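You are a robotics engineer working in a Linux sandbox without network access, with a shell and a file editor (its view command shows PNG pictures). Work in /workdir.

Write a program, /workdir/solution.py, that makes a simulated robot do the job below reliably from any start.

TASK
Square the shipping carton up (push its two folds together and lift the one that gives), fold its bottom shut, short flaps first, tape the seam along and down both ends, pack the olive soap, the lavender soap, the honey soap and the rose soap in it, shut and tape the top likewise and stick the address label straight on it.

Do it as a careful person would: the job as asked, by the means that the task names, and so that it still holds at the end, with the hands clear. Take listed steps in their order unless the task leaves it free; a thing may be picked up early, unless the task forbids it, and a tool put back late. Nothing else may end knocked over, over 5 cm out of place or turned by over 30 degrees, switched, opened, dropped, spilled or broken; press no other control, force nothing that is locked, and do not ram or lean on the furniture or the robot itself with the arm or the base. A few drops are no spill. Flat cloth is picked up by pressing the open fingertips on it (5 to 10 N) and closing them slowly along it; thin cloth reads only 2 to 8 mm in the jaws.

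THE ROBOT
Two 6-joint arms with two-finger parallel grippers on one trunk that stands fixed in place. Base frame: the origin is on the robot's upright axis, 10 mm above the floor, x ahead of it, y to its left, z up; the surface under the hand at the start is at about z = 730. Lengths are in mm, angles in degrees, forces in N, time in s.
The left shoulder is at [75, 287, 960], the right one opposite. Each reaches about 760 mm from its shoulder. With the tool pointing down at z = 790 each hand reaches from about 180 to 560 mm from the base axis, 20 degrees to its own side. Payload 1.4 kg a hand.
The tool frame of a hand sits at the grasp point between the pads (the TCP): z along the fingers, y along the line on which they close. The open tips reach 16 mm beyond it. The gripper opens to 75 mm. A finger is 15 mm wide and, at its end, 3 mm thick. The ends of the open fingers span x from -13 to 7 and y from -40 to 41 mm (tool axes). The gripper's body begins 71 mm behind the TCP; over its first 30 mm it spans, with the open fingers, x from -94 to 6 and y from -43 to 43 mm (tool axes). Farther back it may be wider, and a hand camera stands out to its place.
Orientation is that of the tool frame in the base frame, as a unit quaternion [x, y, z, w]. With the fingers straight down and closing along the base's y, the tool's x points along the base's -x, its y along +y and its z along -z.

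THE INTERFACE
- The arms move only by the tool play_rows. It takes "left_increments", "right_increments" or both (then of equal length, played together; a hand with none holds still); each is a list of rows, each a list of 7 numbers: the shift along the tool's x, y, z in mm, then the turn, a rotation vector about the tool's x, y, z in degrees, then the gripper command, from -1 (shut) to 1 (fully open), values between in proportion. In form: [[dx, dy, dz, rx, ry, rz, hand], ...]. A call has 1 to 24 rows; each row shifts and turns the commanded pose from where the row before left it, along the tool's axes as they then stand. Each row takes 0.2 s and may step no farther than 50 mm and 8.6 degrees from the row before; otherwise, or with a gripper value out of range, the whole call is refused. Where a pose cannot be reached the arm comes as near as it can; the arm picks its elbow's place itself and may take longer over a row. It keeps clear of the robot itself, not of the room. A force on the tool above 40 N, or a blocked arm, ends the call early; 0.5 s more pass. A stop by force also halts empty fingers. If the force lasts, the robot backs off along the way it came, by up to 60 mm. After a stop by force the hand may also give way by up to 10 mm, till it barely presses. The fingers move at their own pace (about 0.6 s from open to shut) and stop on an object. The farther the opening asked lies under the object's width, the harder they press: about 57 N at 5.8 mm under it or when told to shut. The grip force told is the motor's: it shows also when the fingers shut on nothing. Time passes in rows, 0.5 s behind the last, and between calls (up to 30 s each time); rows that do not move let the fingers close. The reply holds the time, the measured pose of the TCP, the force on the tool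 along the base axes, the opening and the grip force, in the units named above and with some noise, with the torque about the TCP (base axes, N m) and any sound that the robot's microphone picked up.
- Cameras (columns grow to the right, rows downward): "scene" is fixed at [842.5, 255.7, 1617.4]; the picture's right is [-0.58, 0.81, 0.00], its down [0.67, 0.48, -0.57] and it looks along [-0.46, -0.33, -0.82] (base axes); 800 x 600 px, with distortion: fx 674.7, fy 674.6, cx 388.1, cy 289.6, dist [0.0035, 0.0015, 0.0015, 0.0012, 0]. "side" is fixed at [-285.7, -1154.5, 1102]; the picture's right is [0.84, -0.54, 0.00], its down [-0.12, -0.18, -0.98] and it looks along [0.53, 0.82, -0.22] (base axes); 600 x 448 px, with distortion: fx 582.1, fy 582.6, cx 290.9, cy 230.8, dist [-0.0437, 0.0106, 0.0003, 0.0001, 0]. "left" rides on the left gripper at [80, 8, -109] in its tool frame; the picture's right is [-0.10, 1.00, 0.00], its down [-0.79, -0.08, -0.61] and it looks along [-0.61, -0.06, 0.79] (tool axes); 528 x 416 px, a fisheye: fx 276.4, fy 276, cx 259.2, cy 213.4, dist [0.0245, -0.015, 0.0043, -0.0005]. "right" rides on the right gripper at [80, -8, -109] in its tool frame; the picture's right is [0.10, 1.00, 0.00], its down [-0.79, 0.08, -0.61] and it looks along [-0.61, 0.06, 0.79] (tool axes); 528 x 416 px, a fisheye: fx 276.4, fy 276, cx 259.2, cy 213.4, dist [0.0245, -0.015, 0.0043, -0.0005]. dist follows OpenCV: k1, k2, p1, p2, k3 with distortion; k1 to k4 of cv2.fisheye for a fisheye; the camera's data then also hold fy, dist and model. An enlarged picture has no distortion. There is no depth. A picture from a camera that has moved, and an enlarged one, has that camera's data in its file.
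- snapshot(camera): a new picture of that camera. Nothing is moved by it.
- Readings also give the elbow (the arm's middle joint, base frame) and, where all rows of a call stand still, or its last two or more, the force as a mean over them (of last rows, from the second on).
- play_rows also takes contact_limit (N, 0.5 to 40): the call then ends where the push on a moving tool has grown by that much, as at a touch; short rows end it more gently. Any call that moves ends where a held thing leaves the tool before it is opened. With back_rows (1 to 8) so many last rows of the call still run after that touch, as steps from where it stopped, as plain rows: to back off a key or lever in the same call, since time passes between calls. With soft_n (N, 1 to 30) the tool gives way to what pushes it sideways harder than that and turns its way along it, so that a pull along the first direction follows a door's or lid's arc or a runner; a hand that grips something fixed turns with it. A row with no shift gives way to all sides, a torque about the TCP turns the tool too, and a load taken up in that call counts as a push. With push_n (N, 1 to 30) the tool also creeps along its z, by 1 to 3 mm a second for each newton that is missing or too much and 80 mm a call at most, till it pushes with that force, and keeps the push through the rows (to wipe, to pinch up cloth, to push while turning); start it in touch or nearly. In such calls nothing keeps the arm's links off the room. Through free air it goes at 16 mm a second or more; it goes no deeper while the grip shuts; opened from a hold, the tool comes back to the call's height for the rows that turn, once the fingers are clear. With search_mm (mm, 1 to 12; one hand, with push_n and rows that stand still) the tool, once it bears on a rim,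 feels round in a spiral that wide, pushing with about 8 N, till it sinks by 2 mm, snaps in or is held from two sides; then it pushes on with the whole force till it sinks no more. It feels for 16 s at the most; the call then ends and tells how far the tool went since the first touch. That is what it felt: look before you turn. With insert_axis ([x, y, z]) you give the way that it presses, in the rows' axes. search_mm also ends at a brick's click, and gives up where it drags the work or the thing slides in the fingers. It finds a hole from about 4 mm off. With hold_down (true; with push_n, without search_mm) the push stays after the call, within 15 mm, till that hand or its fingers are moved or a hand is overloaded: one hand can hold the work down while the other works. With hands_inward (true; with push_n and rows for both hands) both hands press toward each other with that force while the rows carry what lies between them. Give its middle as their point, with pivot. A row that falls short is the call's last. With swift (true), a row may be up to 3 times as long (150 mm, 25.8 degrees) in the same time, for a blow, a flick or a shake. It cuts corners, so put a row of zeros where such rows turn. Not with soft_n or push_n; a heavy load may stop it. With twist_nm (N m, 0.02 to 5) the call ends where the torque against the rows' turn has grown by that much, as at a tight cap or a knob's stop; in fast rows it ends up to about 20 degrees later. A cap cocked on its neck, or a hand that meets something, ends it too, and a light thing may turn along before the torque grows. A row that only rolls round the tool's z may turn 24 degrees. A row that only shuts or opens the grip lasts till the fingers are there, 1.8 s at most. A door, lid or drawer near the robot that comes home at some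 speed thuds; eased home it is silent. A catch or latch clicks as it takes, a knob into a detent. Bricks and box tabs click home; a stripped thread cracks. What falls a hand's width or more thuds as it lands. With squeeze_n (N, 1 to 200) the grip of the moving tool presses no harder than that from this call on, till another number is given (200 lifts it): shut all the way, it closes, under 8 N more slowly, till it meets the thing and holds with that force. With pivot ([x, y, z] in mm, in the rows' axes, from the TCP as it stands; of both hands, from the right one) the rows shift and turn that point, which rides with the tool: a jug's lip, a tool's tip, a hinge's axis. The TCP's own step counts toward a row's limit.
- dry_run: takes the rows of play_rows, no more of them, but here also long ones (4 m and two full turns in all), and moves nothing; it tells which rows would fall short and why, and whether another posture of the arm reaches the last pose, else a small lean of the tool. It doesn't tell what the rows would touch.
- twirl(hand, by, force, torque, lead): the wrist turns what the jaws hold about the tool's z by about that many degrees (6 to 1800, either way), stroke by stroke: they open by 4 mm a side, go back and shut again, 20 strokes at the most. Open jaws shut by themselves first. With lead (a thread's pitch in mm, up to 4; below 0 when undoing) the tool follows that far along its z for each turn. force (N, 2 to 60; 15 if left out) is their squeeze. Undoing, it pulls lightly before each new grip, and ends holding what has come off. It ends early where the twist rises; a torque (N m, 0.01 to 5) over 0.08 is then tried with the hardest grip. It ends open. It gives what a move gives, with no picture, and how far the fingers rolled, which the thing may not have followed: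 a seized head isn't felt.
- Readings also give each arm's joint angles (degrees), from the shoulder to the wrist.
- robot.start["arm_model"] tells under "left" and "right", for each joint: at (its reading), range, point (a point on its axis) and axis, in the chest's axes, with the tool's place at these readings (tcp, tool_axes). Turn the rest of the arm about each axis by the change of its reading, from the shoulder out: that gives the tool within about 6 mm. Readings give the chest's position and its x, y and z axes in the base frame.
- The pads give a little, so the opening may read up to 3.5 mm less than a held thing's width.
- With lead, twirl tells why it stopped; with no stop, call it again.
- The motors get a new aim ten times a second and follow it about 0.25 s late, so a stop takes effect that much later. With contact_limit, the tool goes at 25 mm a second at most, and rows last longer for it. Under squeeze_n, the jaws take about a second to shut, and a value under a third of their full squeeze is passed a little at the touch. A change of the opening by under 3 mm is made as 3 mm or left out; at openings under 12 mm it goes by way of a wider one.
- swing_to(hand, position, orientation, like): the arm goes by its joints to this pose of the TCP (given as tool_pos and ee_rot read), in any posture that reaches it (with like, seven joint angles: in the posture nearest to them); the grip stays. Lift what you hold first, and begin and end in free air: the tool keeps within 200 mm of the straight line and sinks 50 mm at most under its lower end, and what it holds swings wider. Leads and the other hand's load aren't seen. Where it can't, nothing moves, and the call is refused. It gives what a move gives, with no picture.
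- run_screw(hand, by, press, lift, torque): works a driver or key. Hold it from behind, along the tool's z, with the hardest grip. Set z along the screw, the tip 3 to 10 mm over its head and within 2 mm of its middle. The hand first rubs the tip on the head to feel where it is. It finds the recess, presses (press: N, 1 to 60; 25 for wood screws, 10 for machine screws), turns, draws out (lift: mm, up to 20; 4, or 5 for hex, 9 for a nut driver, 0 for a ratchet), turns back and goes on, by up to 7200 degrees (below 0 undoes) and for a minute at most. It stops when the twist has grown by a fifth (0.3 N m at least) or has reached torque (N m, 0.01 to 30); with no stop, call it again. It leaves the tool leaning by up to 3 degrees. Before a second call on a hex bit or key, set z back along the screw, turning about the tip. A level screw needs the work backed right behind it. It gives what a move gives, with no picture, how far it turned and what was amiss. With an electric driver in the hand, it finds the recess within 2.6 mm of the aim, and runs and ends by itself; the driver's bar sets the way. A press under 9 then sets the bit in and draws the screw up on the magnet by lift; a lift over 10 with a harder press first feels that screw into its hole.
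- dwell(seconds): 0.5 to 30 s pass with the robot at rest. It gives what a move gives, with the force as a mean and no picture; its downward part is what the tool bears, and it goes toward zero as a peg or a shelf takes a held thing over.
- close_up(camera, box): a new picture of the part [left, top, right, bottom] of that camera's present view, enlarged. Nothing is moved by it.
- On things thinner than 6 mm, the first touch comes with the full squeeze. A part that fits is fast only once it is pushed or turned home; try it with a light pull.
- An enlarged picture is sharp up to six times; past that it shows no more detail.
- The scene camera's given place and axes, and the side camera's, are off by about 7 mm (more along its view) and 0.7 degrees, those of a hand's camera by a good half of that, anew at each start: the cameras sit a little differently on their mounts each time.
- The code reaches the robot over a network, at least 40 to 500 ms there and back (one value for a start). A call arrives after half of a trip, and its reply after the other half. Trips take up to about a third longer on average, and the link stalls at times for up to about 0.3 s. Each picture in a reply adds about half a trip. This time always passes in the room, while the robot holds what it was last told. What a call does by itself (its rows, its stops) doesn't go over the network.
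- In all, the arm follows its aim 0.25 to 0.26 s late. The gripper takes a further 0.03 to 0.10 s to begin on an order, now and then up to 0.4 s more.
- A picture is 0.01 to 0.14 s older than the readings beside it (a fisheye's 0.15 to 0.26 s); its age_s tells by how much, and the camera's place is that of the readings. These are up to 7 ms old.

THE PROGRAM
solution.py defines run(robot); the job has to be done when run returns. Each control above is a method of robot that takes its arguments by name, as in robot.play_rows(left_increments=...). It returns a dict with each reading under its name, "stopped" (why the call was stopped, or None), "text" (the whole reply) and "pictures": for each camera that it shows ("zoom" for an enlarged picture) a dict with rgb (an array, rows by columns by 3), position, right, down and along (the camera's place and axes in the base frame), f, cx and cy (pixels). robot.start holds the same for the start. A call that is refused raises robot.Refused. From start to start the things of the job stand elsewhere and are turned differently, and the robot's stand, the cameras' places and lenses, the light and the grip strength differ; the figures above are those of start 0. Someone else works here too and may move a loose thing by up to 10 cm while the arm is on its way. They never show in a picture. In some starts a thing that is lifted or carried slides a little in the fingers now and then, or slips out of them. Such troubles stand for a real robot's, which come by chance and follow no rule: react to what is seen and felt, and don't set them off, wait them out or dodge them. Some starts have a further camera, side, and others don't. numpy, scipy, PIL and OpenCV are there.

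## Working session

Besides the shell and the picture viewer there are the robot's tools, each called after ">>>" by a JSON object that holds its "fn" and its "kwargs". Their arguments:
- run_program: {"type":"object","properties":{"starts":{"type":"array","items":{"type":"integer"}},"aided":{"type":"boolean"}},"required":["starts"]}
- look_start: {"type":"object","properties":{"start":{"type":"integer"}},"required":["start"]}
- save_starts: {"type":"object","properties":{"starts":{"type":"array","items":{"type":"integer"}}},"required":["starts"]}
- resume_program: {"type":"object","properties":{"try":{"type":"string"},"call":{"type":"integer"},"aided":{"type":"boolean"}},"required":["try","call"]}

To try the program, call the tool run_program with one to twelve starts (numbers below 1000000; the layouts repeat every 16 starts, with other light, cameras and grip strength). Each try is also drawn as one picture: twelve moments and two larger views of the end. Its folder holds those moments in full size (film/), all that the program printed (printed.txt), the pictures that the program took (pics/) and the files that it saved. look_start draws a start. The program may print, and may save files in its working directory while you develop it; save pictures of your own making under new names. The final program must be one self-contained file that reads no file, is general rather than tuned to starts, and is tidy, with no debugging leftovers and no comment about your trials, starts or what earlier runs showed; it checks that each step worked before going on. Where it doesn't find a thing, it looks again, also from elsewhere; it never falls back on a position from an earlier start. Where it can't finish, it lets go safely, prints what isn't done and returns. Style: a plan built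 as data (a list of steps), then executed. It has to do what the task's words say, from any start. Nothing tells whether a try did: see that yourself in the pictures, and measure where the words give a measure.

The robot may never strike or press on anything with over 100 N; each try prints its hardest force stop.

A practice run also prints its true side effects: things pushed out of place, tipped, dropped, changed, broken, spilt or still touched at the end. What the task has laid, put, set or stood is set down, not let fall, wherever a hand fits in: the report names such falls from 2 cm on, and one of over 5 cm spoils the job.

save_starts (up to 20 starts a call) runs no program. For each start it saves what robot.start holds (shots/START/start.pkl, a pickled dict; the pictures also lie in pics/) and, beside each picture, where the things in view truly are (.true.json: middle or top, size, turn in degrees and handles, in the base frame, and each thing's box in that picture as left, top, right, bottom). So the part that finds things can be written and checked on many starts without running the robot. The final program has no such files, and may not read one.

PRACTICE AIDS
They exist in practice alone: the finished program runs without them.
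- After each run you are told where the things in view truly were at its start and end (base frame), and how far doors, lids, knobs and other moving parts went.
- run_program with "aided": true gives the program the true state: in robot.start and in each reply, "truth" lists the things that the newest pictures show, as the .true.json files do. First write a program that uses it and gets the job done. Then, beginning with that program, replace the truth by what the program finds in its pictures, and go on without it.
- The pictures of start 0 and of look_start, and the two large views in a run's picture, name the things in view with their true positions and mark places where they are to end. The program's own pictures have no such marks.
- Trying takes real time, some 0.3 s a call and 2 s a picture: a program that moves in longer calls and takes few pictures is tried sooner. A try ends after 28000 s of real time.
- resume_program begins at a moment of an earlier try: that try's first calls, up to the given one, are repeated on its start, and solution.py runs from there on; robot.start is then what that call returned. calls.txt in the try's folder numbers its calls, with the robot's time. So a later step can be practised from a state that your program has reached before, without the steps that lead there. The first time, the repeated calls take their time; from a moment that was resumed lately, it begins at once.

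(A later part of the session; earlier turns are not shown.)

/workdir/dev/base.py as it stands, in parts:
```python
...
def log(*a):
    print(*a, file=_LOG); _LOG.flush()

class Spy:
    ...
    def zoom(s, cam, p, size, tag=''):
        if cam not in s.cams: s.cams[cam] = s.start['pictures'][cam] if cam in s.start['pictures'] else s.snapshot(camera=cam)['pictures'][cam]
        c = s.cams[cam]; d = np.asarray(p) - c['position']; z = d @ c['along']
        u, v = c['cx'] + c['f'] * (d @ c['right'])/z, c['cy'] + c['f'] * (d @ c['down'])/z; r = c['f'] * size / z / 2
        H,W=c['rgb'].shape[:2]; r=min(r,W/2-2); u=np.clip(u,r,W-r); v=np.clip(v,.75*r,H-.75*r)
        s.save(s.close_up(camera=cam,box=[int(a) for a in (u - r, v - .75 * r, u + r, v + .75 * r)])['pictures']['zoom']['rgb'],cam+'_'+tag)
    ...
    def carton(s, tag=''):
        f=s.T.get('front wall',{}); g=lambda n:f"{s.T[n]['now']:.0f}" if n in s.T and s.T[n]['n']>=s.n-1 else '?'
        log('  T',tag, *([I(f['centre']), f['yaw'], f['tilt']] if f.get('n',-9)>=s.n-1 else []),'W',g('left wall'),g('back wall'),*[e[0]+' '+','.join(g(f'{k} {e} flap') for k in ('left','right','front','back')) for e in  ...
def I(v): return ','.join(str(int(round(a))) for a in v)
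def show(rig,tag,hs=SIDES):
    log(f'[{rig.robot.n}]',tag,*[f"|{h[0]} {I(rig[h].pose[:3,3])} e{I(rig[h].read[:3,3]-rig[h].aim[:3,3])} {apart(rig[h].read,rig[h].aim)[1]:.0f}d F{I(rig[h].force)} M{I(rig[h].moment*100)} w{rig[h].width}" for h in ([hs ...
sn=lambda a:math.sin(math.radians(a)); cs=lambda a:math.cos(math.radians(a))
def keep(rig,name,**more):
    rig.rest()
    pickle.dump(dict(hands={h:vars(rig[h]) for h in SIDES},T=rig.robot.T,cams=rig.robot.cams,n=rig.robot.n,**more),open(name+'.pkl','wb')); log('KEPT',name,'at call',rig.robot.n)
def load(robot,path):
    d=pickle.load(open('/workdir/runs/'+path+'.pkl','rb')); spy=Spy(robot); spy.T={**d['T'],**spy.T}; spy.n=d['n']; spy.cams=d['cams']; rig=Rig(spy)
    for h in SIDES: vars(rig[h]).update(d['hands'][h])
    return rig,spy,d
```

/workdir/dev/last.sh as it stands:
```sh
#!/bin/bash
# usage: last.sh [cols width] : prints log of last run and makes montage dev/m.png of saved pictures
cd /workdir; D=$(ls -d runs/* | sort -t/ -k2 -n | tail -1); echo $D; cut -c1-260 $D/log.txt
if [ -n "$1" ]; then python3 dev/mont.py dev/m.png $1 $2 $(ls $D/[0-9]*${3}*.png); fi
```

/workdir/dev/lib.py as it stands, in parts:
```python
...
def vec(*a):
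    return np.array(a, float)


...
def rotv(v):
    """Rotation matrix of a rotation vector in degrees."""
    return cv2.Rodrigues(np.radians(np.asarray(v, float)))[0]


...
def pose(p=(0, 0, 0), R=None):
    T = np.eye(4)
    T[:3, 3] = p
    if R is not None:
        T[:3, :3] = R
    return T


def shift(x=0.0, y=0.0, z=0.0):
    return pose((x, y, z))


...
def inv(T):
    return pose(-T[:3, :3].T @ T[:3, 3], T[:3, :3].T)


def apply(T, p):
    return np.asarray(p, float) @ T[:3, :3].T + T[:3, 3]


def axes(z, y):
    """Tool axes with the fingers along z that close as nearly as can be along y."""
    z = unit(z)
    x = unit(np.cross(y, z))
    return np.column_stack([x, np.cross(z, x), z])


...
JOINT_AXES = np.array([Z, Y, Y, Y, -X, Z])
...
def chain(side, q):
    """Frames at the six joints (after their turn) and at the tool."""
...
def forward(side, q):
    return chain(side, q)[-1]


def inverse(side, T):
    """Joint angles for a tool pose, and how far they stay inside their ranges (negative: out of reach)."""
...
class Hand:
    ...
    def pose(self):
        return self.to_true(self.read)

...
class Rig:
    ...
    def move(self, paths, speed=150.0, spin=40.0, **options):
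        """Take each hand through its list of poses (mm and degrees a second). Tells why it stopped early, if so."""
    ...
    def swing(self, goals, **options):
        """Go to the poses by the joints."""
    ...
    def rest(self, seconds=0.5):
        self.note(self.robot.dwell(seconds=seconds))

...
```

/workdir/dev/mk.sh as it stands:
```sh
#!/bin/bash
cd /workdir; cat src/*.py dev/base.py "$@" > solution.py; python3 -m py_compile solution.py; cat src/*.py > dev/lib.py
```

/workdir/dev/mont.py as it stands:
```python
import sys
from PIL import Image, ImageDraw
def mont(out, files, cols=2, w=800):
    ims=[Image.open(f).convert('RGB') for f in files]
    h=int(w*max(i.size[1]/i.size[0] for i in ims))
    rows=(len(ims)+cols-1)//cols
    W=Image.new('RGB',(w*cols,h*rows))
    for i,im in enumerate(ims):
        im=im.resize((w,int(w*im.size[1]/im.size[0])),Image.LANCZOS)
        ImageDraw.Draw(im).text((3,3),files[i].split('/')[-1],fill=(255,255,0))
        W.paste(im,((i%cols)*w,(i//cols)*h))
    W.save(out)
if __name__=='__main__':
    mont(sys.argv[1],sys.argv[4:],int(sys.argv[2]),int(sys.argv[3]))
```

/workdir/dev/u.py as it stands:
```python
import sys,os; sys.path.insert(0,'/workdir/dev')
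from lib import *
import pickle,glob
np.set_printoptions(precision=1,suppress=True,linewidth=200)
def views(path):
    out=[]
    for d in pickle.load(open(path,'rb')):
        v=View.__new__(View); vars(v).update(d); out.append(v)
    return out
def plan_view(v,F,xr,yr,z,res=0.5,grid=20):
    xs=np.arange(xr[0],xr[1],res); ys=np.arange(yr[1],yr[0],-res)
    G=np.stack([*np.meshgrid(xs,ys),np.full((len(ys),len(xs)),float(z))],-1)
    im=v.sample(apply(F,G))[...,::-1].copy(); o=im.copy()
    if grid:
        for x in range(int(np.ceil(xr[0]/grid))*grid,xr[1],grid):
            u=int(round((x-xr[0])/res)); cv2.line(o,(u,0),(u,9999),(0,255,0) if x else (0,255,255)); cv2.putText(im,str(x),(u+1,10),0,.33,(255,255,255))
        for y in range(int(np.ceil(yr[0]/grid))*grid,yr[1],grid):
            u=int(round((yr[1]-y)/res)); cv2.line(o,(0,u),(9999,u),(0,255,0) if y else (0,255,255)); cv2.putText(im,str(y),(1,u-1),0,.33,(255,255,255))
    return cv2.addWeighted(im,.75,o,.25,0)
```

View /workdir/start0/pics/000_scene.png

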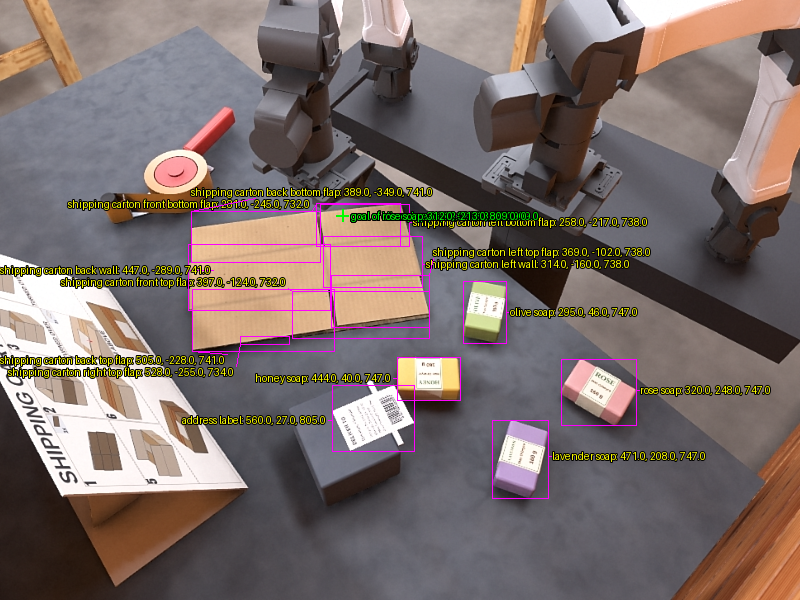

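```bash
cd /workdir && ls runs runs/009* && cat runs/009*/log.txt | cut -c1-220 && cat shots/7/pics/*scene.true.json | head -c 5000
```

```text
runs:
002_start1
003_start1
004_start2
004_start4
005_start7
006_start7
007_start7
008_start7
009_start7

runs/009_start7:
000_side_.png
001_side_.png
002_side_.png
003_side_.png
004_side_.png
005_side_.png
006_side_.png
007_side_.png
008_left.png
009_right.png
D.pkl
calls.txt
film
film.png
log.txt
pics
printed.txt
solution.py
[79] f3 |l 409,42,751 e-1,4,-2 1d F-2,2,0 M-1,-2,-3 w0.0 |r 416,-339,753 e1,-7,-2 2d F1,-2,0 M-3,3,4 w0.0
    -110,-1,4 -1,0,-1 258,0,5 0,0,0
  T  410,-66,736 -89.0 0 W 2 178 b 0,-0,?,? t 0,-0,?,0
[83] f6 |l 406,42,752 e-3,11,-6 3d F2,3,-1 M7,0,-3 w0.0 |r 418,-338,754 e2,-15,-4 5d F1,-4,-1 M-9,1,0 w0.0
    -110,-4,5 -1,1,-1 256,1,6 0,0,0
  T  409,-66,735 -88.0 0 W 2 178 b 0,-0,?,? t 0,-0,?,0
[86] f10 |l 405,41,752 e-4,19,-11 5d F0,8,-1 M12,-2,-1 w0.0 |r 418,-336,754 e4,-25,-7 8d F0,-8,-1 M-15,2,5 w0.0
    -109,-6,5 -1,1,-1 255,2,6 0,-1,0
  T  408,-66,735 -88.0 0 W 2 178 b 0,-0,?,? t 0,-0,?,0
[89] f15 |l 400,39,754 e-6,29,-18 9d F1,12,-2 M12,-2,6 w0.0 |r 422,-335,753 e9,-37,-12 11d F-1,-12,0 M-17,4,3 w0.0
    -108,-10,7 -1,2,-1 253,5,5 1,-1,0
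  T  406,-66,736 -86.0 0 W 2 178 b 0,-0,?,? t 0,-0,?,0
[92] f20 |l 396,38,756 e-9,38,-23 12d F2,17,0 M21,-10,11 w0.0 |r 423,-332,751 e11,-48,-19 15d F3,-19,2 M-17,-1,5 w0.0
    -107,-15,9 -1,3,-1 251,7,3 1,-2,1
  T  404,-66,737 -86.0 1 W 2 178 b 0,-0,?,? t 0,-0,?,0
[95] f25 |l 393,37,757 e-10,47,-31 15d F0,22,1 M27,-13,10 w0.0 |r 424,-331,751 e14,-60,-26 19d F3,-23,4 M-38,3,6 w0.0
    -106,-18,10 -1,3,-2 249,8,3 1,-2,1
  T  402,-66,737 -85.0 1 W 2 178 b 0,-0,?,? t 0,-0,?,0
[98] f30 |l 388,36,759 e-12,55,-38 18d F-1,24,-1 M37,-15,12 w0.0 |r 424,-329,751 e15,-71,-32 23d F3,-28,5 M-39,3,12 w0.0
    -105,-23,12 0,5,-2 248,8,3 1,-2,1
  T  398,-67,738 -84.0 1 W 2 178 b 0,-0,?,? t 0,-0,?,0
  [100] stops so far: 1 / stopped in row 3 (right hand): the arm was blocked (hand on something outside)
  [101] stops so far: 1
[101] f35 |l 382,37,758 e-18,57,-39 19d F0,0,-1 M5,1,0 w0.0 |r 426,-331,752 e17,-72,-32 24d F0,-1,1 M-8,1,3 w0.0
    -106,-30,11 0,6,-3 249,10,4 1,-3,2
  T  392,-61,735 -82.0 0 W 2 178 b 0,0,?,? t 0,-0,-0,0
K [264.3 167.3 285.5   8.1   9.    7.4]
{"time_s": 0.0, "things": [{"name": "shipping carton", "centre": [412.0, -76.0, 735.0], "size": [220.0, 91.0, 4.0], "yaw": -89.0, "tilt": 0, "foot_top_z": [733.0, 737.0]}, {"name": "olive soap", "centre": [323.0, 152.0, 750.0], "size": [88.0, 53.0, 33.0], "yaw": 177.0, "tilt": 0, "foot_top_z": [733.0, 766.0], "box": [226, 248, 284, 286]}, {"name": "shipping carton inside", "top": [372.0, -76.0, 812.0], "size": [208.0, 138.0], "yaw": -89.0}, {"name": "lavender soap", "centre": [348.0, 287.0, 750.0], "size": [88.0, 53.0, 33.0], "yaw": -26.0, "tilt": 0, "foot_top_z": [733.0, 766.0], "box": [240, 210, 289, 241]}, {"name": "honey soap", "centre": [444.0, 115.0, 750.0], "size": [88.0, 53.0, 33.0], "yaw": -3.0, "tilt": 0, "foot_top_z":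 [733.0, 766.0], "box": [303, 251, 361, 289]}, {"name": "rose soap", "centre": [493.0, 283.0, 750.0], "size": [88.0, 53.0, 33.0], "yaw": -161.0, "tilt": 0, "foot_top_z": [733.0, 766.0], "box": [313, 196, 367, 234]}, {"name": "address label", "centre": [551.0, 151.0, 808.0], "size": [60.0, 90.0, 0.0], "yaw": -89.0, "tilt": 0, "foot_top_z": [808.0, 809.0], "box": [359, 207, 421, 233]}, {"name": "shipping carton left bottom flap", "centre": [331.0, -42.0, 742.0], "handles": [[302.0, -66.0, 743.0]], "moves": "turns", "axis": [0.02, -1.0, 0.03], "pivot": [369.0, -41.0, 742.0], "now": 0.0, "shut_open": [90.0, 0.0], "box": [244, 313, 312, 385]}, {"name": "shipping carton front bottom flap", "centre": [328.0, -77.0, 735.0], "handles": [[298.0, -42.0, 735.0]], "moves": "turns", "axis": [-0.02, 1.0, 0.0], "pivot": [366.0, -77.0, 735.0], "now": 0.0, "shut_open": [90.0, 0.0], "box": [242, 323, 309, 427]}, {"name": "shipping carton left wall", "centre": [411.0, -41.0, 742.0], "moves": "turns", "axis": [-1.0, -0.02, 0.0], "pivot": [412.0, -116.0, 743.0], "now": 2.0, "shut_open": [90.0, 0.0], "box": [293, 303, 372, 375]}, {"name": "shipping carton back bottom flap", "centre": [330.0, -227.0, 744.0], "handles": [[301.0, -263.0, 744.0]], "moves": "turns", "axis": [0.02, -1.0, 0.0], "pivot": [368.0, -226.0, 744.0], "now": 0.0, "shut_open": [90.0, 0.0], "box": [254, 377, 345, 527]}, {"name": "shipping carton left top flap", "centre": [491.0, -39.0, 742.0], "handles": [[521.0, -39.0, 742.0]], "moves": "turns", "axis": [-0.02, 1.0, -0.03], "pivot": [453.0, -40.0, 742.0], "now": 0.0, "shut_open": [90.0, 0.0], "box": [348, 296, 424, 364]}, {"name": "label feeder", "centre": [589.0, 152.0, 771.0], "size": [120.0, 118.0, 75.0], "yaw": -89.0, "tilt": 0, "foot_top_z": [733.0, 808.0], "box": [370,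 196, 457, 276]}, {"name": "shipping carton back wall", "centre": [414.0, -226.0, 744.0], "moves": "turns", "axis": [-1.0, -0.02, 0.0], "pivot": [416.0, -336.0, 742.0], "now": 178.0, "shut_open": [90.0, 0.0], "box": [309, 363, 426, 514]}, {"name": "shipping carton front top flap", "centre": [496.0, -74.0, 735.0], "handles": [[525.0, -74.0, 735.0]], "moves": "turns", "axis": [0.02, -1.0, 0.0], "pivot": [457.0, -75.0, 735.0], "now": 0.0, "shut_open": [90.0, 0.0], "box": [376, 298, 425, 365]}, {"name": "shipping carton right bottom flap", "centre": [335.0, -262.0, 738.0], "handles": [[305.0, -239.0, 737.0]], "moves": "turns", "axis": [-0.02, 1.0, -0.03], "pivot": [373.0, -261.0, 738.0], "now": -0.0, "shut_open": [90.0, 0.0], "box": [281, 511, 346, 529]}]}
```

View /workdir/dev/m.png

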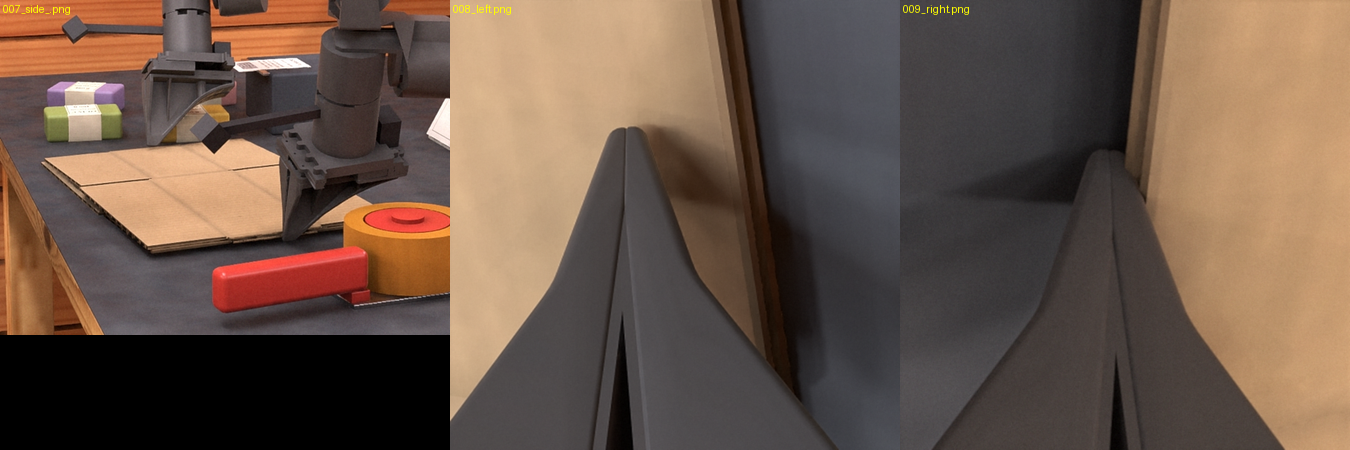

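```bash
cd /workdir && cut -c1-200 runs/008*/log.txt | tail -32; sed -n '/^def run/,$p' runs/008*/solution.py
```

```text
[75] x260 |l 409,45,750 e-1,0,0 1d F-1,2,0 M-2,1,-1 w0.0 |r 415,-308,763 e-1,-3,-1 1d F3,-1,0 M-6,3,2 w74.9
  T  411,-73,735 -89.0 0 W 2 178 b 0,-0,?,0 t 0,-0,?,0
[78] x255 |l 409,45,750 e-1,0,0 1d F-1,1,0 M0,-2,-3 w0.0 |r 415,-305,763 e0,-6,-2 2d F2,-2,0 M-11,1,5 w74.9
  T  411,-71,735 -89.0 0 W 2 178 b 0,-0,?,0 t 0,-0,?,0
[80] x250 |l 409,45,750 e-1,0,0 1d F-1,1,1 M-2,1,-1 w0.0 |r 416,-300,763 e0,-5,-2 2d F2,-2,3 M-22,6,5 w74.9
  T  410,-65,735 -89.0 0 W 2 178 b 0,-0,?,0 t 0,-0,?,0
[82] a5 |l 409,45,749 e0,0,0 1d F-1,2,1 M0,0,0 w0.0 |r 416,-300,774 e1,-4,-3 2d F0,-1,-2 M-6,-3,-3 w74.9
  T  410,-64,738 -88.0 1 W 2 178 b 0,-0,?,0 t 0,-0,?,0
[84] a12 |l 409,46,749 e-1,1,-1 0d F-1,1,1 M0,-3,0 w0.0 |r 417,-299,791 e1,-6,-5 3d F2,-1,-1 M-7,-2,-1 w74.9
  T  410,-63,742 -88.0 4 W 2 178 b 0,-0,?,0 t 0,-0,?,0
[86] a25 |l 409,46,748 e-1,1,-1 0d F-1,2,2 M3,-4,-4 w0.0 |r 418,-296,820 e3,-12,-7 4d F0,-3,-2 M-22,-5,-3 w74.9
  T  411,-61,750 -88.0 8 W 2 178 b 0,-0,?,0 t 0,-0,?,0
[88] a45 |l 409,47,748 e-1,2,-1 1d F0,3,2 M-2,-4,4 w0.0 |r 420,-283,854 e6,-21,-13 8d F1,-7,1 M-29,-6,-10 w74.9
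  T  412,-58,762 -87.0 14 W 2 178 b 0,-0,?,0 t 0,-0,?,0
[90] a70 |l 409,51,748 e-1,6,-1 1d F0,7,8 M-4,-7,5 w0.0 |r 434,-262,871 e23,-48,-25 17d F5,-24,7 M-47,-23,-35 w75.2
  T  417,-51,769 -84.0 18 W 2 178 b 0,-0,?,0 t 0,-0,?,0
[92] a90 |l 407,58,748 e-3,13,-1 3d F0,10,8 M-4,-17,8 w0.0 |r 452,-242,871 e43,-72,-32 26d F7,-33,10 M-58,-33,-35 w75.2
  T  422,-43,771 -81.0 19 W 2 178 b 0,-0,?,0 t 0,-0,?,0
  [94] stops so far: 1, the hardest at 41 N / stopped in row 3 (right hand): the force on the tool passed its limit at 41 N (the readings are from after the 
[94] a105 |l 408,61,749 e-2,17,-1 4d F2,3,3 M-1,1,1 w0.0 |r 464,-249,867 e55,-79,-35 32d F-2,0,1 M-6,-7,4 w74.9
  T  427,-47,735 -79.0 0 W 2 178 b 0,?,-0,? t 0,0,-0,0
  [96] stops so far: 1, the hardest at 41 N
[96] a90 |l 408,61,748 e-3,16,-1 4d F0,3,3 M-2,-6,2 w0.0 |r 459,-240,870 e50,-70,-32 28d F0,0,0 M-7,-7,6 w74.9
  T  427,-47,735 -79.0 0 W 2 178 b 0,?,-0,? t 0,0,-0,0
  [98] stops so far: 1, the hardest at 41 N
[98] a70 |l 408,61,748 e-3,16,-1 4d F0,3,4 M1,-2,5 w0.0 |r 455,-282,889 e45,-64,-15 27d F-1,1,-1 M-2,-2,-3 w74.9
  T  427,-47,735 -79.0 0 W 2 178 b 0,0,-0,? t 0,0,-0,?
  [100] stops so far: 1, the hardest at 41 N
[100] a60 |l 408,61,748 e-3,16,-1 4d F0,1,4 M4,-1,2 w0.0 |r 444,-313,936 e33,-48,0 27d F0,0,-1 M-4,0,0 w74.9
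  T  427,-47,735 -79.0 0 W 2 178 b 0,0,-0,? t 0,?,-0,?
  [102] stops so far: 1, the hardest at 41 N
  T  427,-47,735 -79.0 0 W 2 178 b 0,0,-0,? t 0,?,-0,?
def run(robot):
    rig,spy,d=load(robot,'005_start7/cal'); L,R=rig['left'],rig['right']
    L.offsets=vec(-1.4,-1.09,-.65,-.64,.23,-.71); L.mount_error=pose((1.89,3.6,-1.24),rotv((-.06,.14,-.05)))
    R.offsets=vec(-1.31,-1.17,-.08,2.49,-.07,1.17); R.mount_error=pose((-.52,-.17,4.32),rotv((-.28,.4,.41)))
    C=pose((412,-76,733),rotv(Z*-89)); u=C[:3,0]; w=C[:3,1]
    def tip(p,Rm,t): return pose(apply(C,p),Rm)@pose(-vec(*t))
    RL=axes(u*sn(28)-Z*cs(28),-u); RR=lambda t:axes(-u*sn(t)-Z*cs(t),-u)
    L.opening=0
    tl=(0,3,16); tr=(0,-39,16)
    rig.swing({'left':tip((-120,0,90),RL,tl),'right':tip((270,0,60),RR(20),tr)})
    rig.move({'left':tip((-120,0,20),RL,tl),'right':tip((270,0,20),RR(20),tr)})
    rig.move({'left':tip((-120,0,-15),RL,tl)},contact_limit=4,speed=20); zl=apply(inv(C)@L.pose,tl); log(zl)
    rig.move({'right':tip((270,0,-15),RR(20),tr)},contact_limit=4,speed=20); zr=apply(inv(C)@R.pose,tr); log(zr)
    zl=zl[2]+1; zr=zr[2]+1
    rig.move({'left':tip((-116,0,zl),RL,tl),'right':tip((266,0,zr),RR(20),tr)},speed=20)
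    keep(rig,'sq',zl=zl,zr=zr)
    mid=apply(C,(75,0,60))
    for x in [260,255,250]:
        rig.move({'right':tip((x,0,zr),RR(20),tr)},speed=20); show(rig,f'x{x}'); spy.zoom('side',mid,550); spy.carton()
    for a,r in [(5,140),(12,138),(25,135),(45,132),(70,130),(90,130),(105,130),(90,130),(70,140),(60,190)]:
        rig.move({'right':tip((110+r*cs(a),0,zr+r*sn(a)),RR(min(45,20+a/2)),tr)},speed=50); show(rig,f'a{a}'); spy.zoom('side',mid,550); spy.carton()
    rig.rest(10); spy.zoom('side',mid,550); spy.carton()
```

```bash
cd /workdir && cat >> dev/base.py <<'EOF'
KJ=vec(260,200,280,8.5,9,8)
def jac(side,q):
    F=chain(side,q); A=np.array([F[j][:3,:3]@JOINT_AXES[j] for j in range(6)])
    return np.c_[np.cross(A,[F[6][:3,3]-F[j][:3,3] for j in range(6)])/1000,A]
def lean(side,T,F,M=(0,0,0)):
    F=np.asarray(F,float); q=inverse(side,T)[0]
    return forward(side,q+np.degrees(jac(side,q)@np.r_[F,np.cross(T[:3,2]*.014,F)+M]/KJ))
EOF
cat > dev/exp.py <<'EOF'

def run(robot):
    rig,spy,d=load(robot,'008_start7/sq'); L,R=rig['left'],rig['right']; zl,zr=d['zl'],d['zr']; log(zl,zr)
    C=pose((412,-76,733),rotv(Z*-89)); u=C[:3,0]; w=C[:3,1]
    def tip(p,Rm,t): return pose(apply(C,p),Rm)@pose(-vec(*t))
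    RL=axes(u*sn(28)-Z*cs(28),-u); RR=lambda t:axes(-u*sn(t)-Z*cs(t),-u)
    tl=(0,3,16); tr=(0,-39,16); mid=apply(C,(75,0,40))
    rig.move({'right':tip((266,0,zr+8),RR(20),tr)},speed=20)
    def go(f,h,x=258):
        rig.move({'left':lean('left',tip((-116,0,zl),RL,tl),u*f*.7-Z*8),'right':lean('right',tip((x,0,zr+8+h),RR(20),tr),-u*f)},speed=30); rig.rest()
        show(rig,f'f{f}h{h}'); log('   ',I(apply(inv(C)@L.pose,tl)),I(apply(inv(C)@R.pose,tr)))
        spy.zoom('side',mid,450); spy.carton(); return spy.T['left wall']['now']
    for f,h in [(0,0),(4,0),(8,0),(8,10),(8,25),(14,25),(20,25),(26,25),(30,25)]:
        if go(f,h)>5: break
EOF
dev/mk.sh dev/exp.py
```

```text
(no output)
```

>>> {"fn": "resume_program", "kwargs": {"try": "008_start7", "call": 74, "aided": true}}

```text
start 7: the program ran to its end; ended at 109 s after 20 calls; force stops 0; side effects: so carton is still touched; so carton back is still touched; picture: runs/010_start7/film.png
truly, at the start (base frame, mm): shipping carton middle [412.0, -76.0, 735.0], turned -89.0 degrees; olive soap middle [323.0, 152.0, 750.0], turned 177.0 degrees; shipping carton inside top [372.0, -76.0, 812.0], turned -89.0 degrees; lavender soap middle [348.0, 287.0, 750.0], turned -26.0 degrees; honey soap middle [444.0, 115.0, 750.0], turned -3.0 degrees; rose soap middle [493.0, 283.0, 750.0], turned -161.0 degrees; address label middle [551.0, 151.0, 808.0], turned -89.0 degrees; shipping carton left bottom flap middle [331.0, -42.0, 742.0], turned to 0.0 degrees (shut 90.0, open 0.0); shipping carton front bottom flap middle [328.0, -77.0, 735.0], turned to 0.0 degrees (shut 90.0, open 0.0); shipping carton left wall middle [411.0, -41.0, 742.0], turned to 2.0 degrees (shut 90.0, open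 0.0); shipping carton back bottom flap middle [330.0, -227.0, 744.0], turned to 0.0 degrees (shut 90.0, open 0.0); shipping carton left top flap middle [491.0, -39.0, 742.0], turned to 0.0 degrees (shut 90.0, open 0.0); label feeder middle [589.0, 152.0, 771.0], turned -89.0 degrees; shipping carton back wall middle [414.0, -226.0, 744.0], turned to 178.0 degrees (shut 90.0, open 0.0); shipping carton front top flap middle [496.0, -74.0, 735.0], turned to 0.0 degrees (shut 90.0, open 0.0); shipping carton right bottom flap middle [335.0, -262.0, 738.0], turned to -0.0 degrees (shut 90.0, open 0.0)
truly, at the end (base frame, mm): shipping carton middle [408.0, -63.0, 735.0], turned -88.0 degrees; olive soap middle [323.0, 152.0, 750.0], turned 177.0 degrees; shipping carton inside top [368.0, -64.0, 812.0], turned -88.0 degrees; lavender soap middle [348.0, 287.0, 750.0], turned -26.0 degrees; honey soap middle [444.0, 115.0, 750.0], turned -3.0 degrees; rose soap middle [493.0, 283.0, 750.0], turned -161.0 degrees; address label middle [551.0, 151.0, 808.0], turned -89.0 degrees; shipping carton right wall middle [414.0, -247.0, 751.0], turned to 12.5 degrees (shut 90.0, open 0.0); shipping carton left wall middle [407.0, -26.0, 755.0], turned to 12.5 degrees (shut 90.0, open 0.0); shipping carton back wall middle [413.0, -209.0, 771.0], turned to 167.5 degrees (shut 90.0, open 0.0); shipping carton right top flap middle [494.0, -244.0, 751.0], turned to -0.0 degrees (shut 90.0, open 0.0); shipping carton left top flap middle [487.0, -23.0, 755.0], turned to 0.0 degrees (shut 90.0, open 0.0); shipping carton right bottom flap middle [334.0, -249.0, 751.0], turned to -0.0 degrees (shut 90.0, open 0.0); shipping carton back top flap middle [497.0, -206.0, 771.0], turned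 to 0.0 degrees (shut 90.0, open 0.0); shipping carton left bottom flap middle [327.0, -28.0, 755.0], turned to 0.0 degrees (shut 90.0, open 0.0); shipping carton back bottom flap middle [329.0, -212.0, 771.0], turned to 0.0 degrees (shut 90.0, open 0.0)
truly, parts that move: shipping carton left bottom flap turns from 90 (shut) to 0 (open) degrees: 0 at the start, 0 to 0 on the way, 0 at the end; shipping carton front bottom flap turns from 90 (shut) to 0 (open) degrees: 0 at the start, 0 to 0 on the way, 0 at the end; shipping carton left wall turns from 90 (shut) to 0 (open) degrees: 2 at the start, 2 to 12.5 on the way, 12.5 at the end; shipping carton back bottom flap turns from 90 (shut) to 0 (open) degrees: 0 at the start, 0 to 0 on the way, 0 at the end; shipping carton left top flap turns from 90 (shut) to 0 (open) degrees: 0 at the start, 0 to 0 on the way, 0 at the end; shipping carton back wall turns from 90 (shut) to 0 (open) degrees: 178 at the start, 167.5 to 178 on the way, 167.5 at the end; shipping carton front top flap turns from 90 (shut) to 0 (open) degrees: 0 at the start, 0 to 0 on the way, 0 at the end; shipping carton right bottom flap turns from 90 (shut) to 0 (open) degrees: -0 at the start, -0 to -0 on the way, -0 at the end
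```

```bash
cd /workdir && dev/last.sh
```

```text
runs/010_start7
0.7453958238876623 3.0203322392034586
[77] f0h0 |l 409,48,746 e2,-12,12 4d F1,1,12 M-2,4,-3 w0.0 |r 416,-305,771 e1,-2,-2 1d F1,-1,-1 M-1,-3,-1 w74.9
    -119,-1,-3 260,0,10
  T  410,-69,735 -88.0 0 W 2 178 b 0,-0,?,0 t 0,-0,?,0
[81] f4h0 |l 409,46,746 e-3,-3,8 2d F-2,5,11 M0,1,0 w0.0 |r 415,-299,773 e3,-11,-5 4d F2,-4,-1 M-14,0,0 w74.9
    -118,-1,-2 254,-1,11
  T  409,-63,735 -88.0 0 W 2 178 b 0,-0,?,0 t 0,-0,?,0
[84] f8h0 |l 409,45,747 e-6,6,3 2d F-2,7,10 M3,4,-1 w0.0 |r 415,-297,774 e6,-24,-9 8d F0,-7,0 M-24,-2,-1 w74.9
    -116,-1,-1 252,-1,12
  T  409,-63,736 -87.0 0 W 2 178 b 0,-0,?,0 t 0,-0,?,0
[87] f8h10 |l 409,45,747 e-6,6,3 2d F-2,7,9 M6,3,-2 w0.0 |r 414,-297,783 e4,-24,-11 8d F1,-7,-2 M-25,-4,4 w74.9
    -116,-1,-1 251,-2,21
  T  409,-63,738 -88.0 1 W 2 178 b 0,-0,?,0 t 0,-0,?,0
[90] f8h25 |l 409,45,747 e-6,6,3 2d F-2,7,9 M1,0,-2 w0.0 |r 414,-297,798 e4,-24,-11 8d F0,-7,-1 M-27,-4,3 w74.9
    -116,-1,-1 251,-3,36
  T  409,-63,742 -88.0 4 W 2 178 b 0,-0,?,0 t 0,-0,?,0
[93] f14h25 |l 408,44,748 e-11,19,-5 5d F-1,13,10 M9,5,-9 w0.0 |r 412,-292,801 e7,-40,-19 14d F1,-14,1 M-49,-5,3 w74.9
    -115,-1,-1 246,-5,38
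  T  408,-63,735 -88.0 0 W 12 168 b 0,-0,?,0 t 0,-0,?,0
```

```bash
cd /workdir && cat > dev/exp.py <<'EOF'

def run(robot):
    rig,spy,d=load(robot,'008_start7/sq'); L,R=rig['left'],rig['right']; zl,zr=d['zl'],d['zr']
    C=pose((412,-76,733),rotv(Z*-89)); u=C[:3,0]; w=C[:3,1]
    def tip(p,Rm,t): return pose(apply(C,p),Rm)@pose(-vec(*t))
    RL=axes(u*sn(28)-Z*cs(28),-u); RR=lambda t:axes(-u*sn(t)-Z*cs(t),-u)
    tl=(0,3,16); tr=(0,-39,16); mid=apply(C,(75,0,70))
    rig.move({'right':tip((266,0,zr+8),RR(20),tr)},speed=20)
    def go(f,a,r=150,pic=True,t=20):
        rig.move({'left':lean('left',tip((-116,0,zl),RL,tl),u*f*.7-Z*6),'right':lean('right',tip((100+r*cs(a),0,zr+3+r*sn(a)),RR(t),tr),-u*f)},speed=50); rig.rest()
        if pic:
            show(rig,f'f{f}a{a}r{r}','right'); spy.zoom('side',mid,520); spy.carton(I(apply(inv(C)@R.pose,tr)))
    go(2,2,pic=0); go(10,2,pic=0); go(10,10,pic=0); go(16,12); go(8,20); go(4,35); go(2,50); go(2,70); go(2,90); go(2,97); go(1,80); go(0,65); go(0,50); go(0,50,190)
    for k in range(2): rig.rest(15); spy.zoom('side',mid,520); spy.carton()
    keep(rig,'open')
EOF
dev/mk.sh dev/exp.py
```

```text
(no output)
```

>>> {"fn": "resume_program", "kwargs": {"try": "008_start7", "call": 74, "aided": true}}

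```text
start 7: the program ran to its end; ended at 169 s after 46 calls; force stops 0; side effects: none; picture: runs/011_start7/film.png
truly, at the start (base frame, mm): shipping carton middle [412.0, -76.0, 735.0], turned -89.0 degrees; olive soap middle [323.0, 152.0, 750.0], turned 177.0 degrees; shipping carton inside top [372.0, -76.0, 812.0], turned -89.0 degrees; lavender soap middle [348.0, 287.0, 750.0], turned -26.0 degrees; honey soap middle [444.0, 115.0, 750.0], turned -3.0 degrees; rose soap middle [493.0, 283.0, 750.0], turned -161.0 degrees; address label middle [551.0, 151.0, 808.0], turned -89.0 degrees; shipping carton left bottom flap middle [331.0, -42.0, 742.0], turned to 0.0 degrees (shut 90.0, open 0.0); shipping carton front bottom flap middle [328.0, -77.0, 735.0], turned to 0.0 degrees (shut 90.0, open 0.0); shipping carton left wall middle [411.0, -41.0, 742.0], turned to 2.0 degrees (shut 90.0, open 0.0); shipping carton back bottom flap middle [330.0, -227.0, 744.0], turned to 0.0 degrees (shut 90.0, open 0.0); shipping carton left top flap middle [491.0, -39.0, 742.0], turned to 0.0 degrees (shut 90.0, open 0.0); label feeder middle [589.0, 152.0, 771.0], turned -89.0 degrees; shipping carton back wall middle [414.0, -226.0, 744.0], turned to 178.0 degrees (shut 90.0, open 0.0); shipping carton front top flap middle [496.0, -74.0, 735.0], turned to 0.0 degrees (shut 90.0, open 0.0); shipping carton right bottom flap middle [335.0, -262.0, 738.0], turned to -0.0 degrees (shut 90.0, open 0.0)
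truly, at the end (base frame, mm): shipping carton middle [407.0, -65.0, 735.0], turned -87.0 degrees; olive soap middle [323.0, 152.0, 750.0], turned 177.0 degrees; shipping carton inside top [367.0, -67.0, 812.0], turned -87.0 degrees; lavender soap middle [348.0, 287.0, 750.0], turned -26.0 degrees; honey soap middle [444.0, 115.0, 750.0], turned -3.0 degrees; rose soap middle [493.0, 283.0, 750.0], turned -161.0 degrees; address label middle [551.0, 151.0, 808.0], turned -89.0 degrees; shipping carton left wall middle [404.0, -3.0, 794.0], turned to 47.9 degrees (shut 90.0, open 0.0); shipping carton left top flap middle [483.0, 0.0, 793.0], turned to 1.4 degrees (shut 90.0, open 0.0); shipping carton back wall middle [412.0, -165.0, 850.0], turned to 132.1 degrees (shut 90.0, open 0.0); shipping carton left bottom flap middle [324.0, -7.0, 794.0], turned to 0.0 degrees (shut 90.0, open 0.0); shipping carton right wall middle [415.0, -226.0, 792.0], turned to 47.9 degrees (shut 90.0, open 0.0); shipping carton back top flap middle [495.0, -161.0, 850.0], turned to 0.0 degrees (shut 90.0, open 0.0); shipping carton right top flap middle [494.0, -222.0, 791.0], turned to -0.0 degrees (shut 90.0, open 0.0); shipping carton front top flap middle [490.0, -60.0, 735.0], turned to 0.0 degrees (shut 90.0, open 0.0); shipping carton back bottom flap middle [328.0, -169.0, 850.0], turned to 0.0 degrees (shut 90.0, open 0.0)
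truly, parts that move: shipping carton left bottom flap turns from 90 (shut) to 0 (open) degrees: 0 at the start, 0 to 0 on the way, 0 at the end; shipping carton front bottom flap turns from 90 (shut) to 0 (open) degrees: 0 at the start, 0 to 0 on the way, 0 at the end; shipping carton left wall turns from 90 (shut) to 0 (open) degrees: 2 at the start, 2 to 105.7 on the way, 47.9 at the end; shipping carton back bottom flap turns from 90 (shut) to 0 (open) degrees: 0 at the start, 0 to 0 on the way, 0 at the end; shipping carton left top flap turns from 90 (shut) to 0 (open) degrees: 0 at the start, 0 to 4.1 on the way, 1.4 at the end; shipping carton back wall turns from 90 (shut) to 0 (open) degrees: 178 at the start, 74.3 to 178 on the way, 132.1 at the end; shipping carton front top flap turns from 90 (shut) to 0 (open) degrees: 0 at the start, 0 to 0 on the way, 0 at the end; shipping carton right bottom flap turns from 90 (shut) to 0 (open) degrees: -0 at the start, -0 to -0 on the way, -0 at the end
```

```bash
cd /workdir && dev/last.sh 4 400
```

```text
runs/011_start7
[83] f16a12r150 |r 414,-288,801 e10,-54,-24 18d F0,-18,2 M-68,-6,7 w75.2
  T 243,-2,39 409,-63,735 -88.0 0 W 13 167 b 0,-0,?,0 t 0,-0,?,0
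[87] f8a20r150 |r 416,-286,818 e6,-30,-12 10d F0,-10,1 M-32,-2,-1 w74.9
  T 241,0,57 410,-63,735 -88.0 0 W 20 160 b 0,-0,?,0 t 0,-0,?,0
[90] f4a35r150 |r 415,-271,850 e3,-18,-9 6d F1,-7,1 M-25,1,-2 w74.9
  T 227,0,89 410,-63,735 -88.0 0 W 34 146 b 0,-0,?,0 t 0,-0,?,0
[93] f2a50r150 |r 415,-247,878 e1,-13,-7 4d F0,-4,1 M-23,-3,0 w74.9
  T 203,1,117 410,-64,735 -88.0 0 W 49 131 b 0,-0,?,0 t 0,-0,?,0
[96] f2a70r150 |r 414,-200,906 e1,-12,-5 4d F2,-3,4 M-34,1,2 w74.9
  T 157,0,145 409,-65,736 -88.0 0 W 70 110 b 0,-0,?,0 t 0,-0,?,0
[99] f2a90r150 |r 413,-143,916 e-1,-6,-4 3d F-3,-3,0 M-13,1,3 w74.9
  T 99,0,155 409,-65,737 -88.0 1 W 93 87 b 0,-0,?,0 t 2,-0,?,0
[102] f2a97r150 |r 412,-128,916 e-2,-9,-3 3d F0,-3,1 M-7,2,3 w74.9
  T 83,-1,155 409,-82,741 -88.0 1 W 106 74 b 0,-0,?,0 t 4,-0,?,0
[105] f1a80r150 |r 412,-166,917 e-2,2,0 1d F2,0,4 M-15,-1,-3 w74.9
  T 120,-2,155 409,-77,735 -88.0 0 W 90 90 b 0,-0,?,0 t 1,-0,?,0
[108] f0a65r150 |r 412,-210,906 e-2,-2,3 1d F-1,-2,5 M-16,7,-3 w74.9
  T 166,-3,146 409,-77,735 -88.0 0 W 71 109 b 0,-0,?,0 t 1,-0,?,0
[111] f0a50r150 |r 414,-244,882 e-1,-3,0 1d F0,0,2 M-11,4,-2 w74.9
  T 200,-1,121 406,-65,735 -87.0 0 W 51 129 b 0,-0,?,0 t 1,-0,?,0
[114] f0a50r190 |r 416,-266,910 e0,1,-3 1d F0,0,-1 M1,-2,-2 w74.9
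  T 222,0,149 407,-65,735 -87.0 0 W 48 132 b 0,?,?,0 t 1,-0,0,0
  T  407,-65,735 -87.0 0 W 48 132 b 0,?,?,0 t 1,-0,0,0
  T  407,-65,735 -87.0 0 W 48 132 b 0,?,?,0 t 1,-0,0,0
KEPT open at call 120
```

View /workdir/dev/m.png

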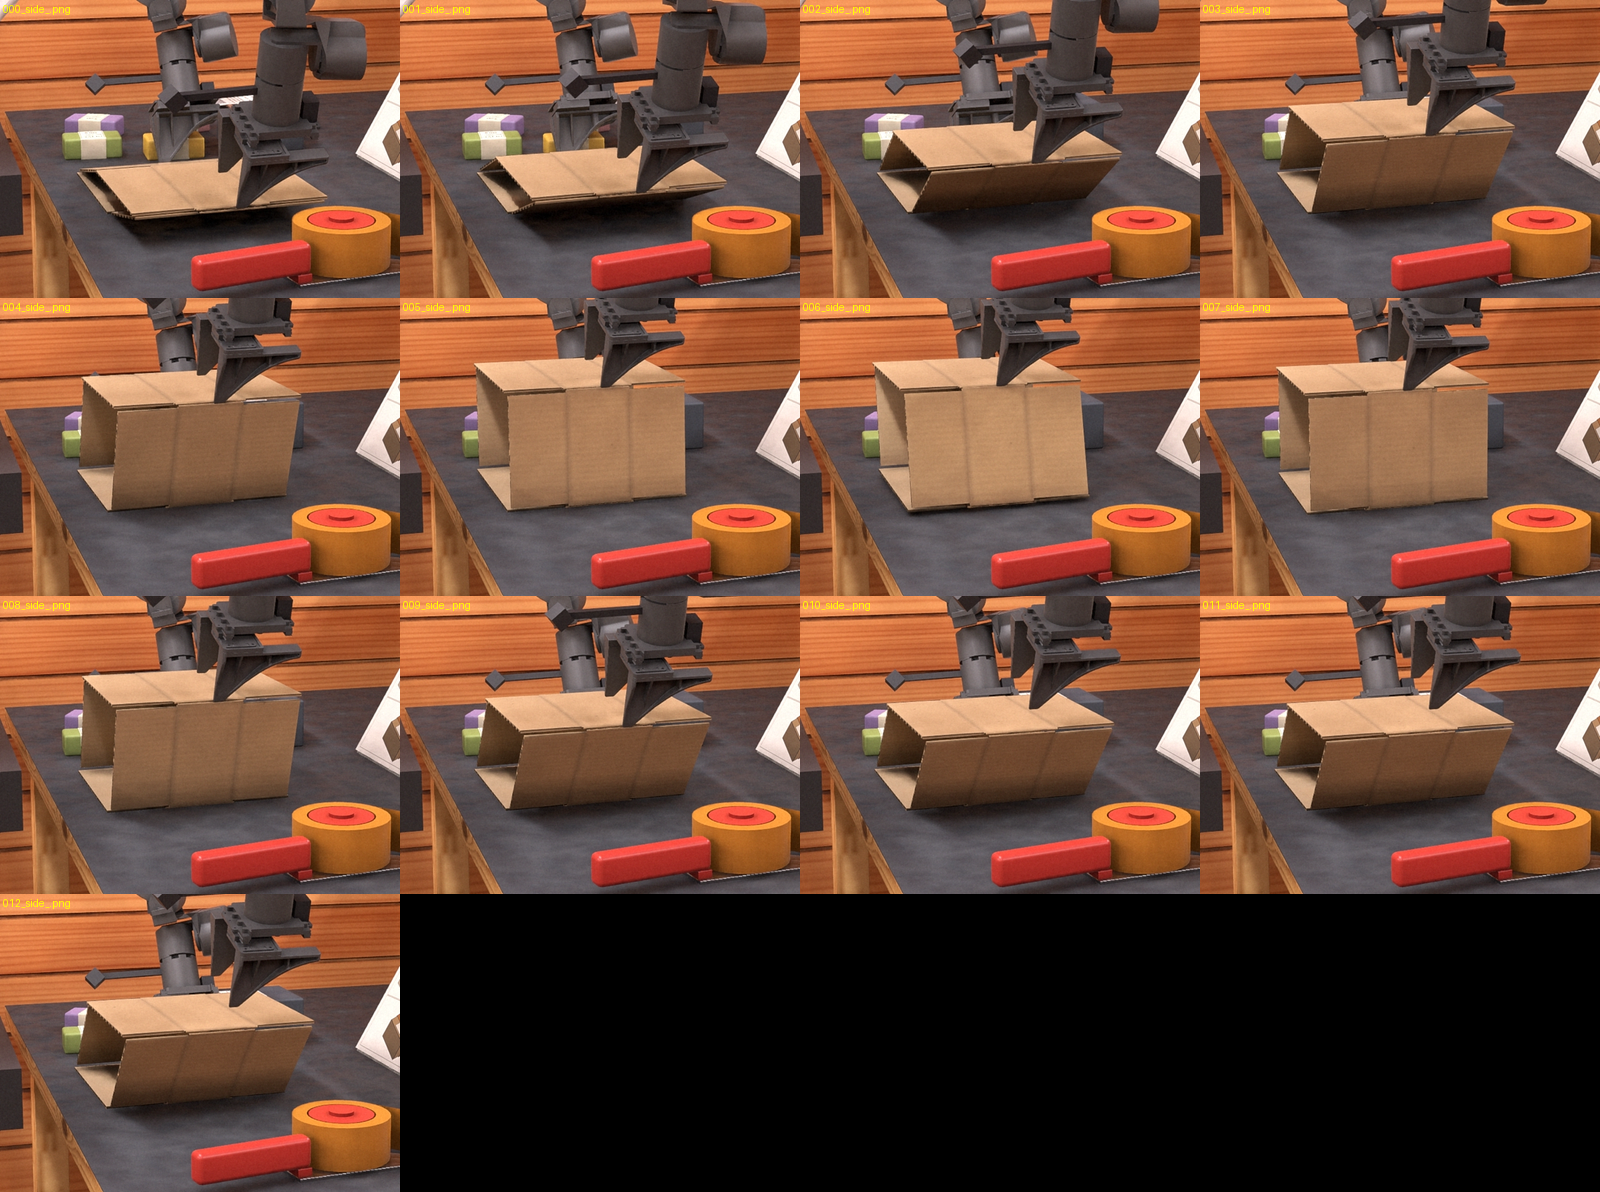

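```bash
cd /workdir && cat > dev/t.py <<'EOF'
from u import *
sn=lambda a:math.sin(math.radians(a)); cs=lambda a:math.cos(math.radians(a))
C=pose((407,-65,733),rotv(Z*-87)); u=C[:3,0]; w=C[:3,1]
def tip(p,Rm,t): return pose(apply(C,p),Rm)@pose(-vec(*t))
for s in (1,-1):
  for k in (0,.3,.6):
    T=tip((0,-112,4),axes(w*sn(35)-Z*cs(35)+u*k,s*w),(0,0,16)); print(s,k,inverse('left',T))
EOF
cd dev && python3 t.py
```

```text
1 0 (array([-72.4,  53.3,  89.4,  27.3,  33.7,  17.6]), np.float64(54.27941708605807))
1 0.3 (array([-69.8,  41.7, 113.4,  -4.3,  26.1,  18. ]), np.float64(61.5542859649879))
1 0.6 (array([-65.8,  37.6, 128.7, -29.5,  15.8,  17.6]), np.float64(46.28373005725851))
-1 0 (array([ -68.9,   40.3,  117. ,   10.4,   33. , -158.2]), np.float64(-40.21762441265818))
-1 0.3 (array([ -65.3,   39. ,  134.6,  -24.6,   23.8, -157.6]), np.float64(-39.64745192226107))
-1 0.6 (array([ -60.6,   46. ,  142.9,  -52.9,   12.2, -158.5]), np.float64(-40.46941202366531))
```

```bash
cd /workdir && cat > dev/exp.py <<'EOF'

def run(robot):
    rig,spy,d=load(robot,'011_start7/open'); L,R=rig['left'],rig['right']
    C=pose((407,-65,733),rotv(Z*-87)); u=C[:3,0]; w=C[:3,1]
    def tip(p,Rm,t): return pose(apply(C,p),Rm)@pose(-vec(*t))
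    RL=axes(w*sn(35)-Z*cs(35)+u*.2,w); RR=lambda t:axes(-u*sn(t)-Z*cs(t),-u)
    tl=(0,0,16); tr=(0,-39,16); mid=apply(C,(25,0,70))
    rig.move({'left':shift(0,10,150)@L.goal})
    rig.swing({'left':tip((-100,-150,150),RL,tl)})
    rig.move({'left':[tip((0,-150,40),RL,tl),tip((0,-112,15),RL,tl)]})
    rig.move({'left':lean('left',tip((0,-112,4),RL,tl),-Z*10)},speed=30)
    def go(f,a,r=150,pic=True,t=20):
        rig.move({'right':lean('right',tip((110+r*cs(a),0,6+r*sn(a)),RR(t),tr),-u*f)},speed=70); rig.rest()
        if pic:
            show(rig,f'f{f}a{a}r{r}','right'); spy.zoom('side',mid,520); spy.carton(I(apply(inv(C)@R.pose,tr)))
    go(0,35,175,pic=0); go(0,38,pic=0)
    for a in (50,70,90,105,120,135): go(3,a,pic=a>60)
    rig.rest(20); show(rig,'held','right')
    for a in (120,105,90,75,60,45): go(0,a)
    go(0,45,190); rig.rest(20);  spy.zoom('side',mid,520); spy.carton()
    keep(rig,'open')
EOF
dev/mk.sh dev/exp.py
```

```text
(no output)
```

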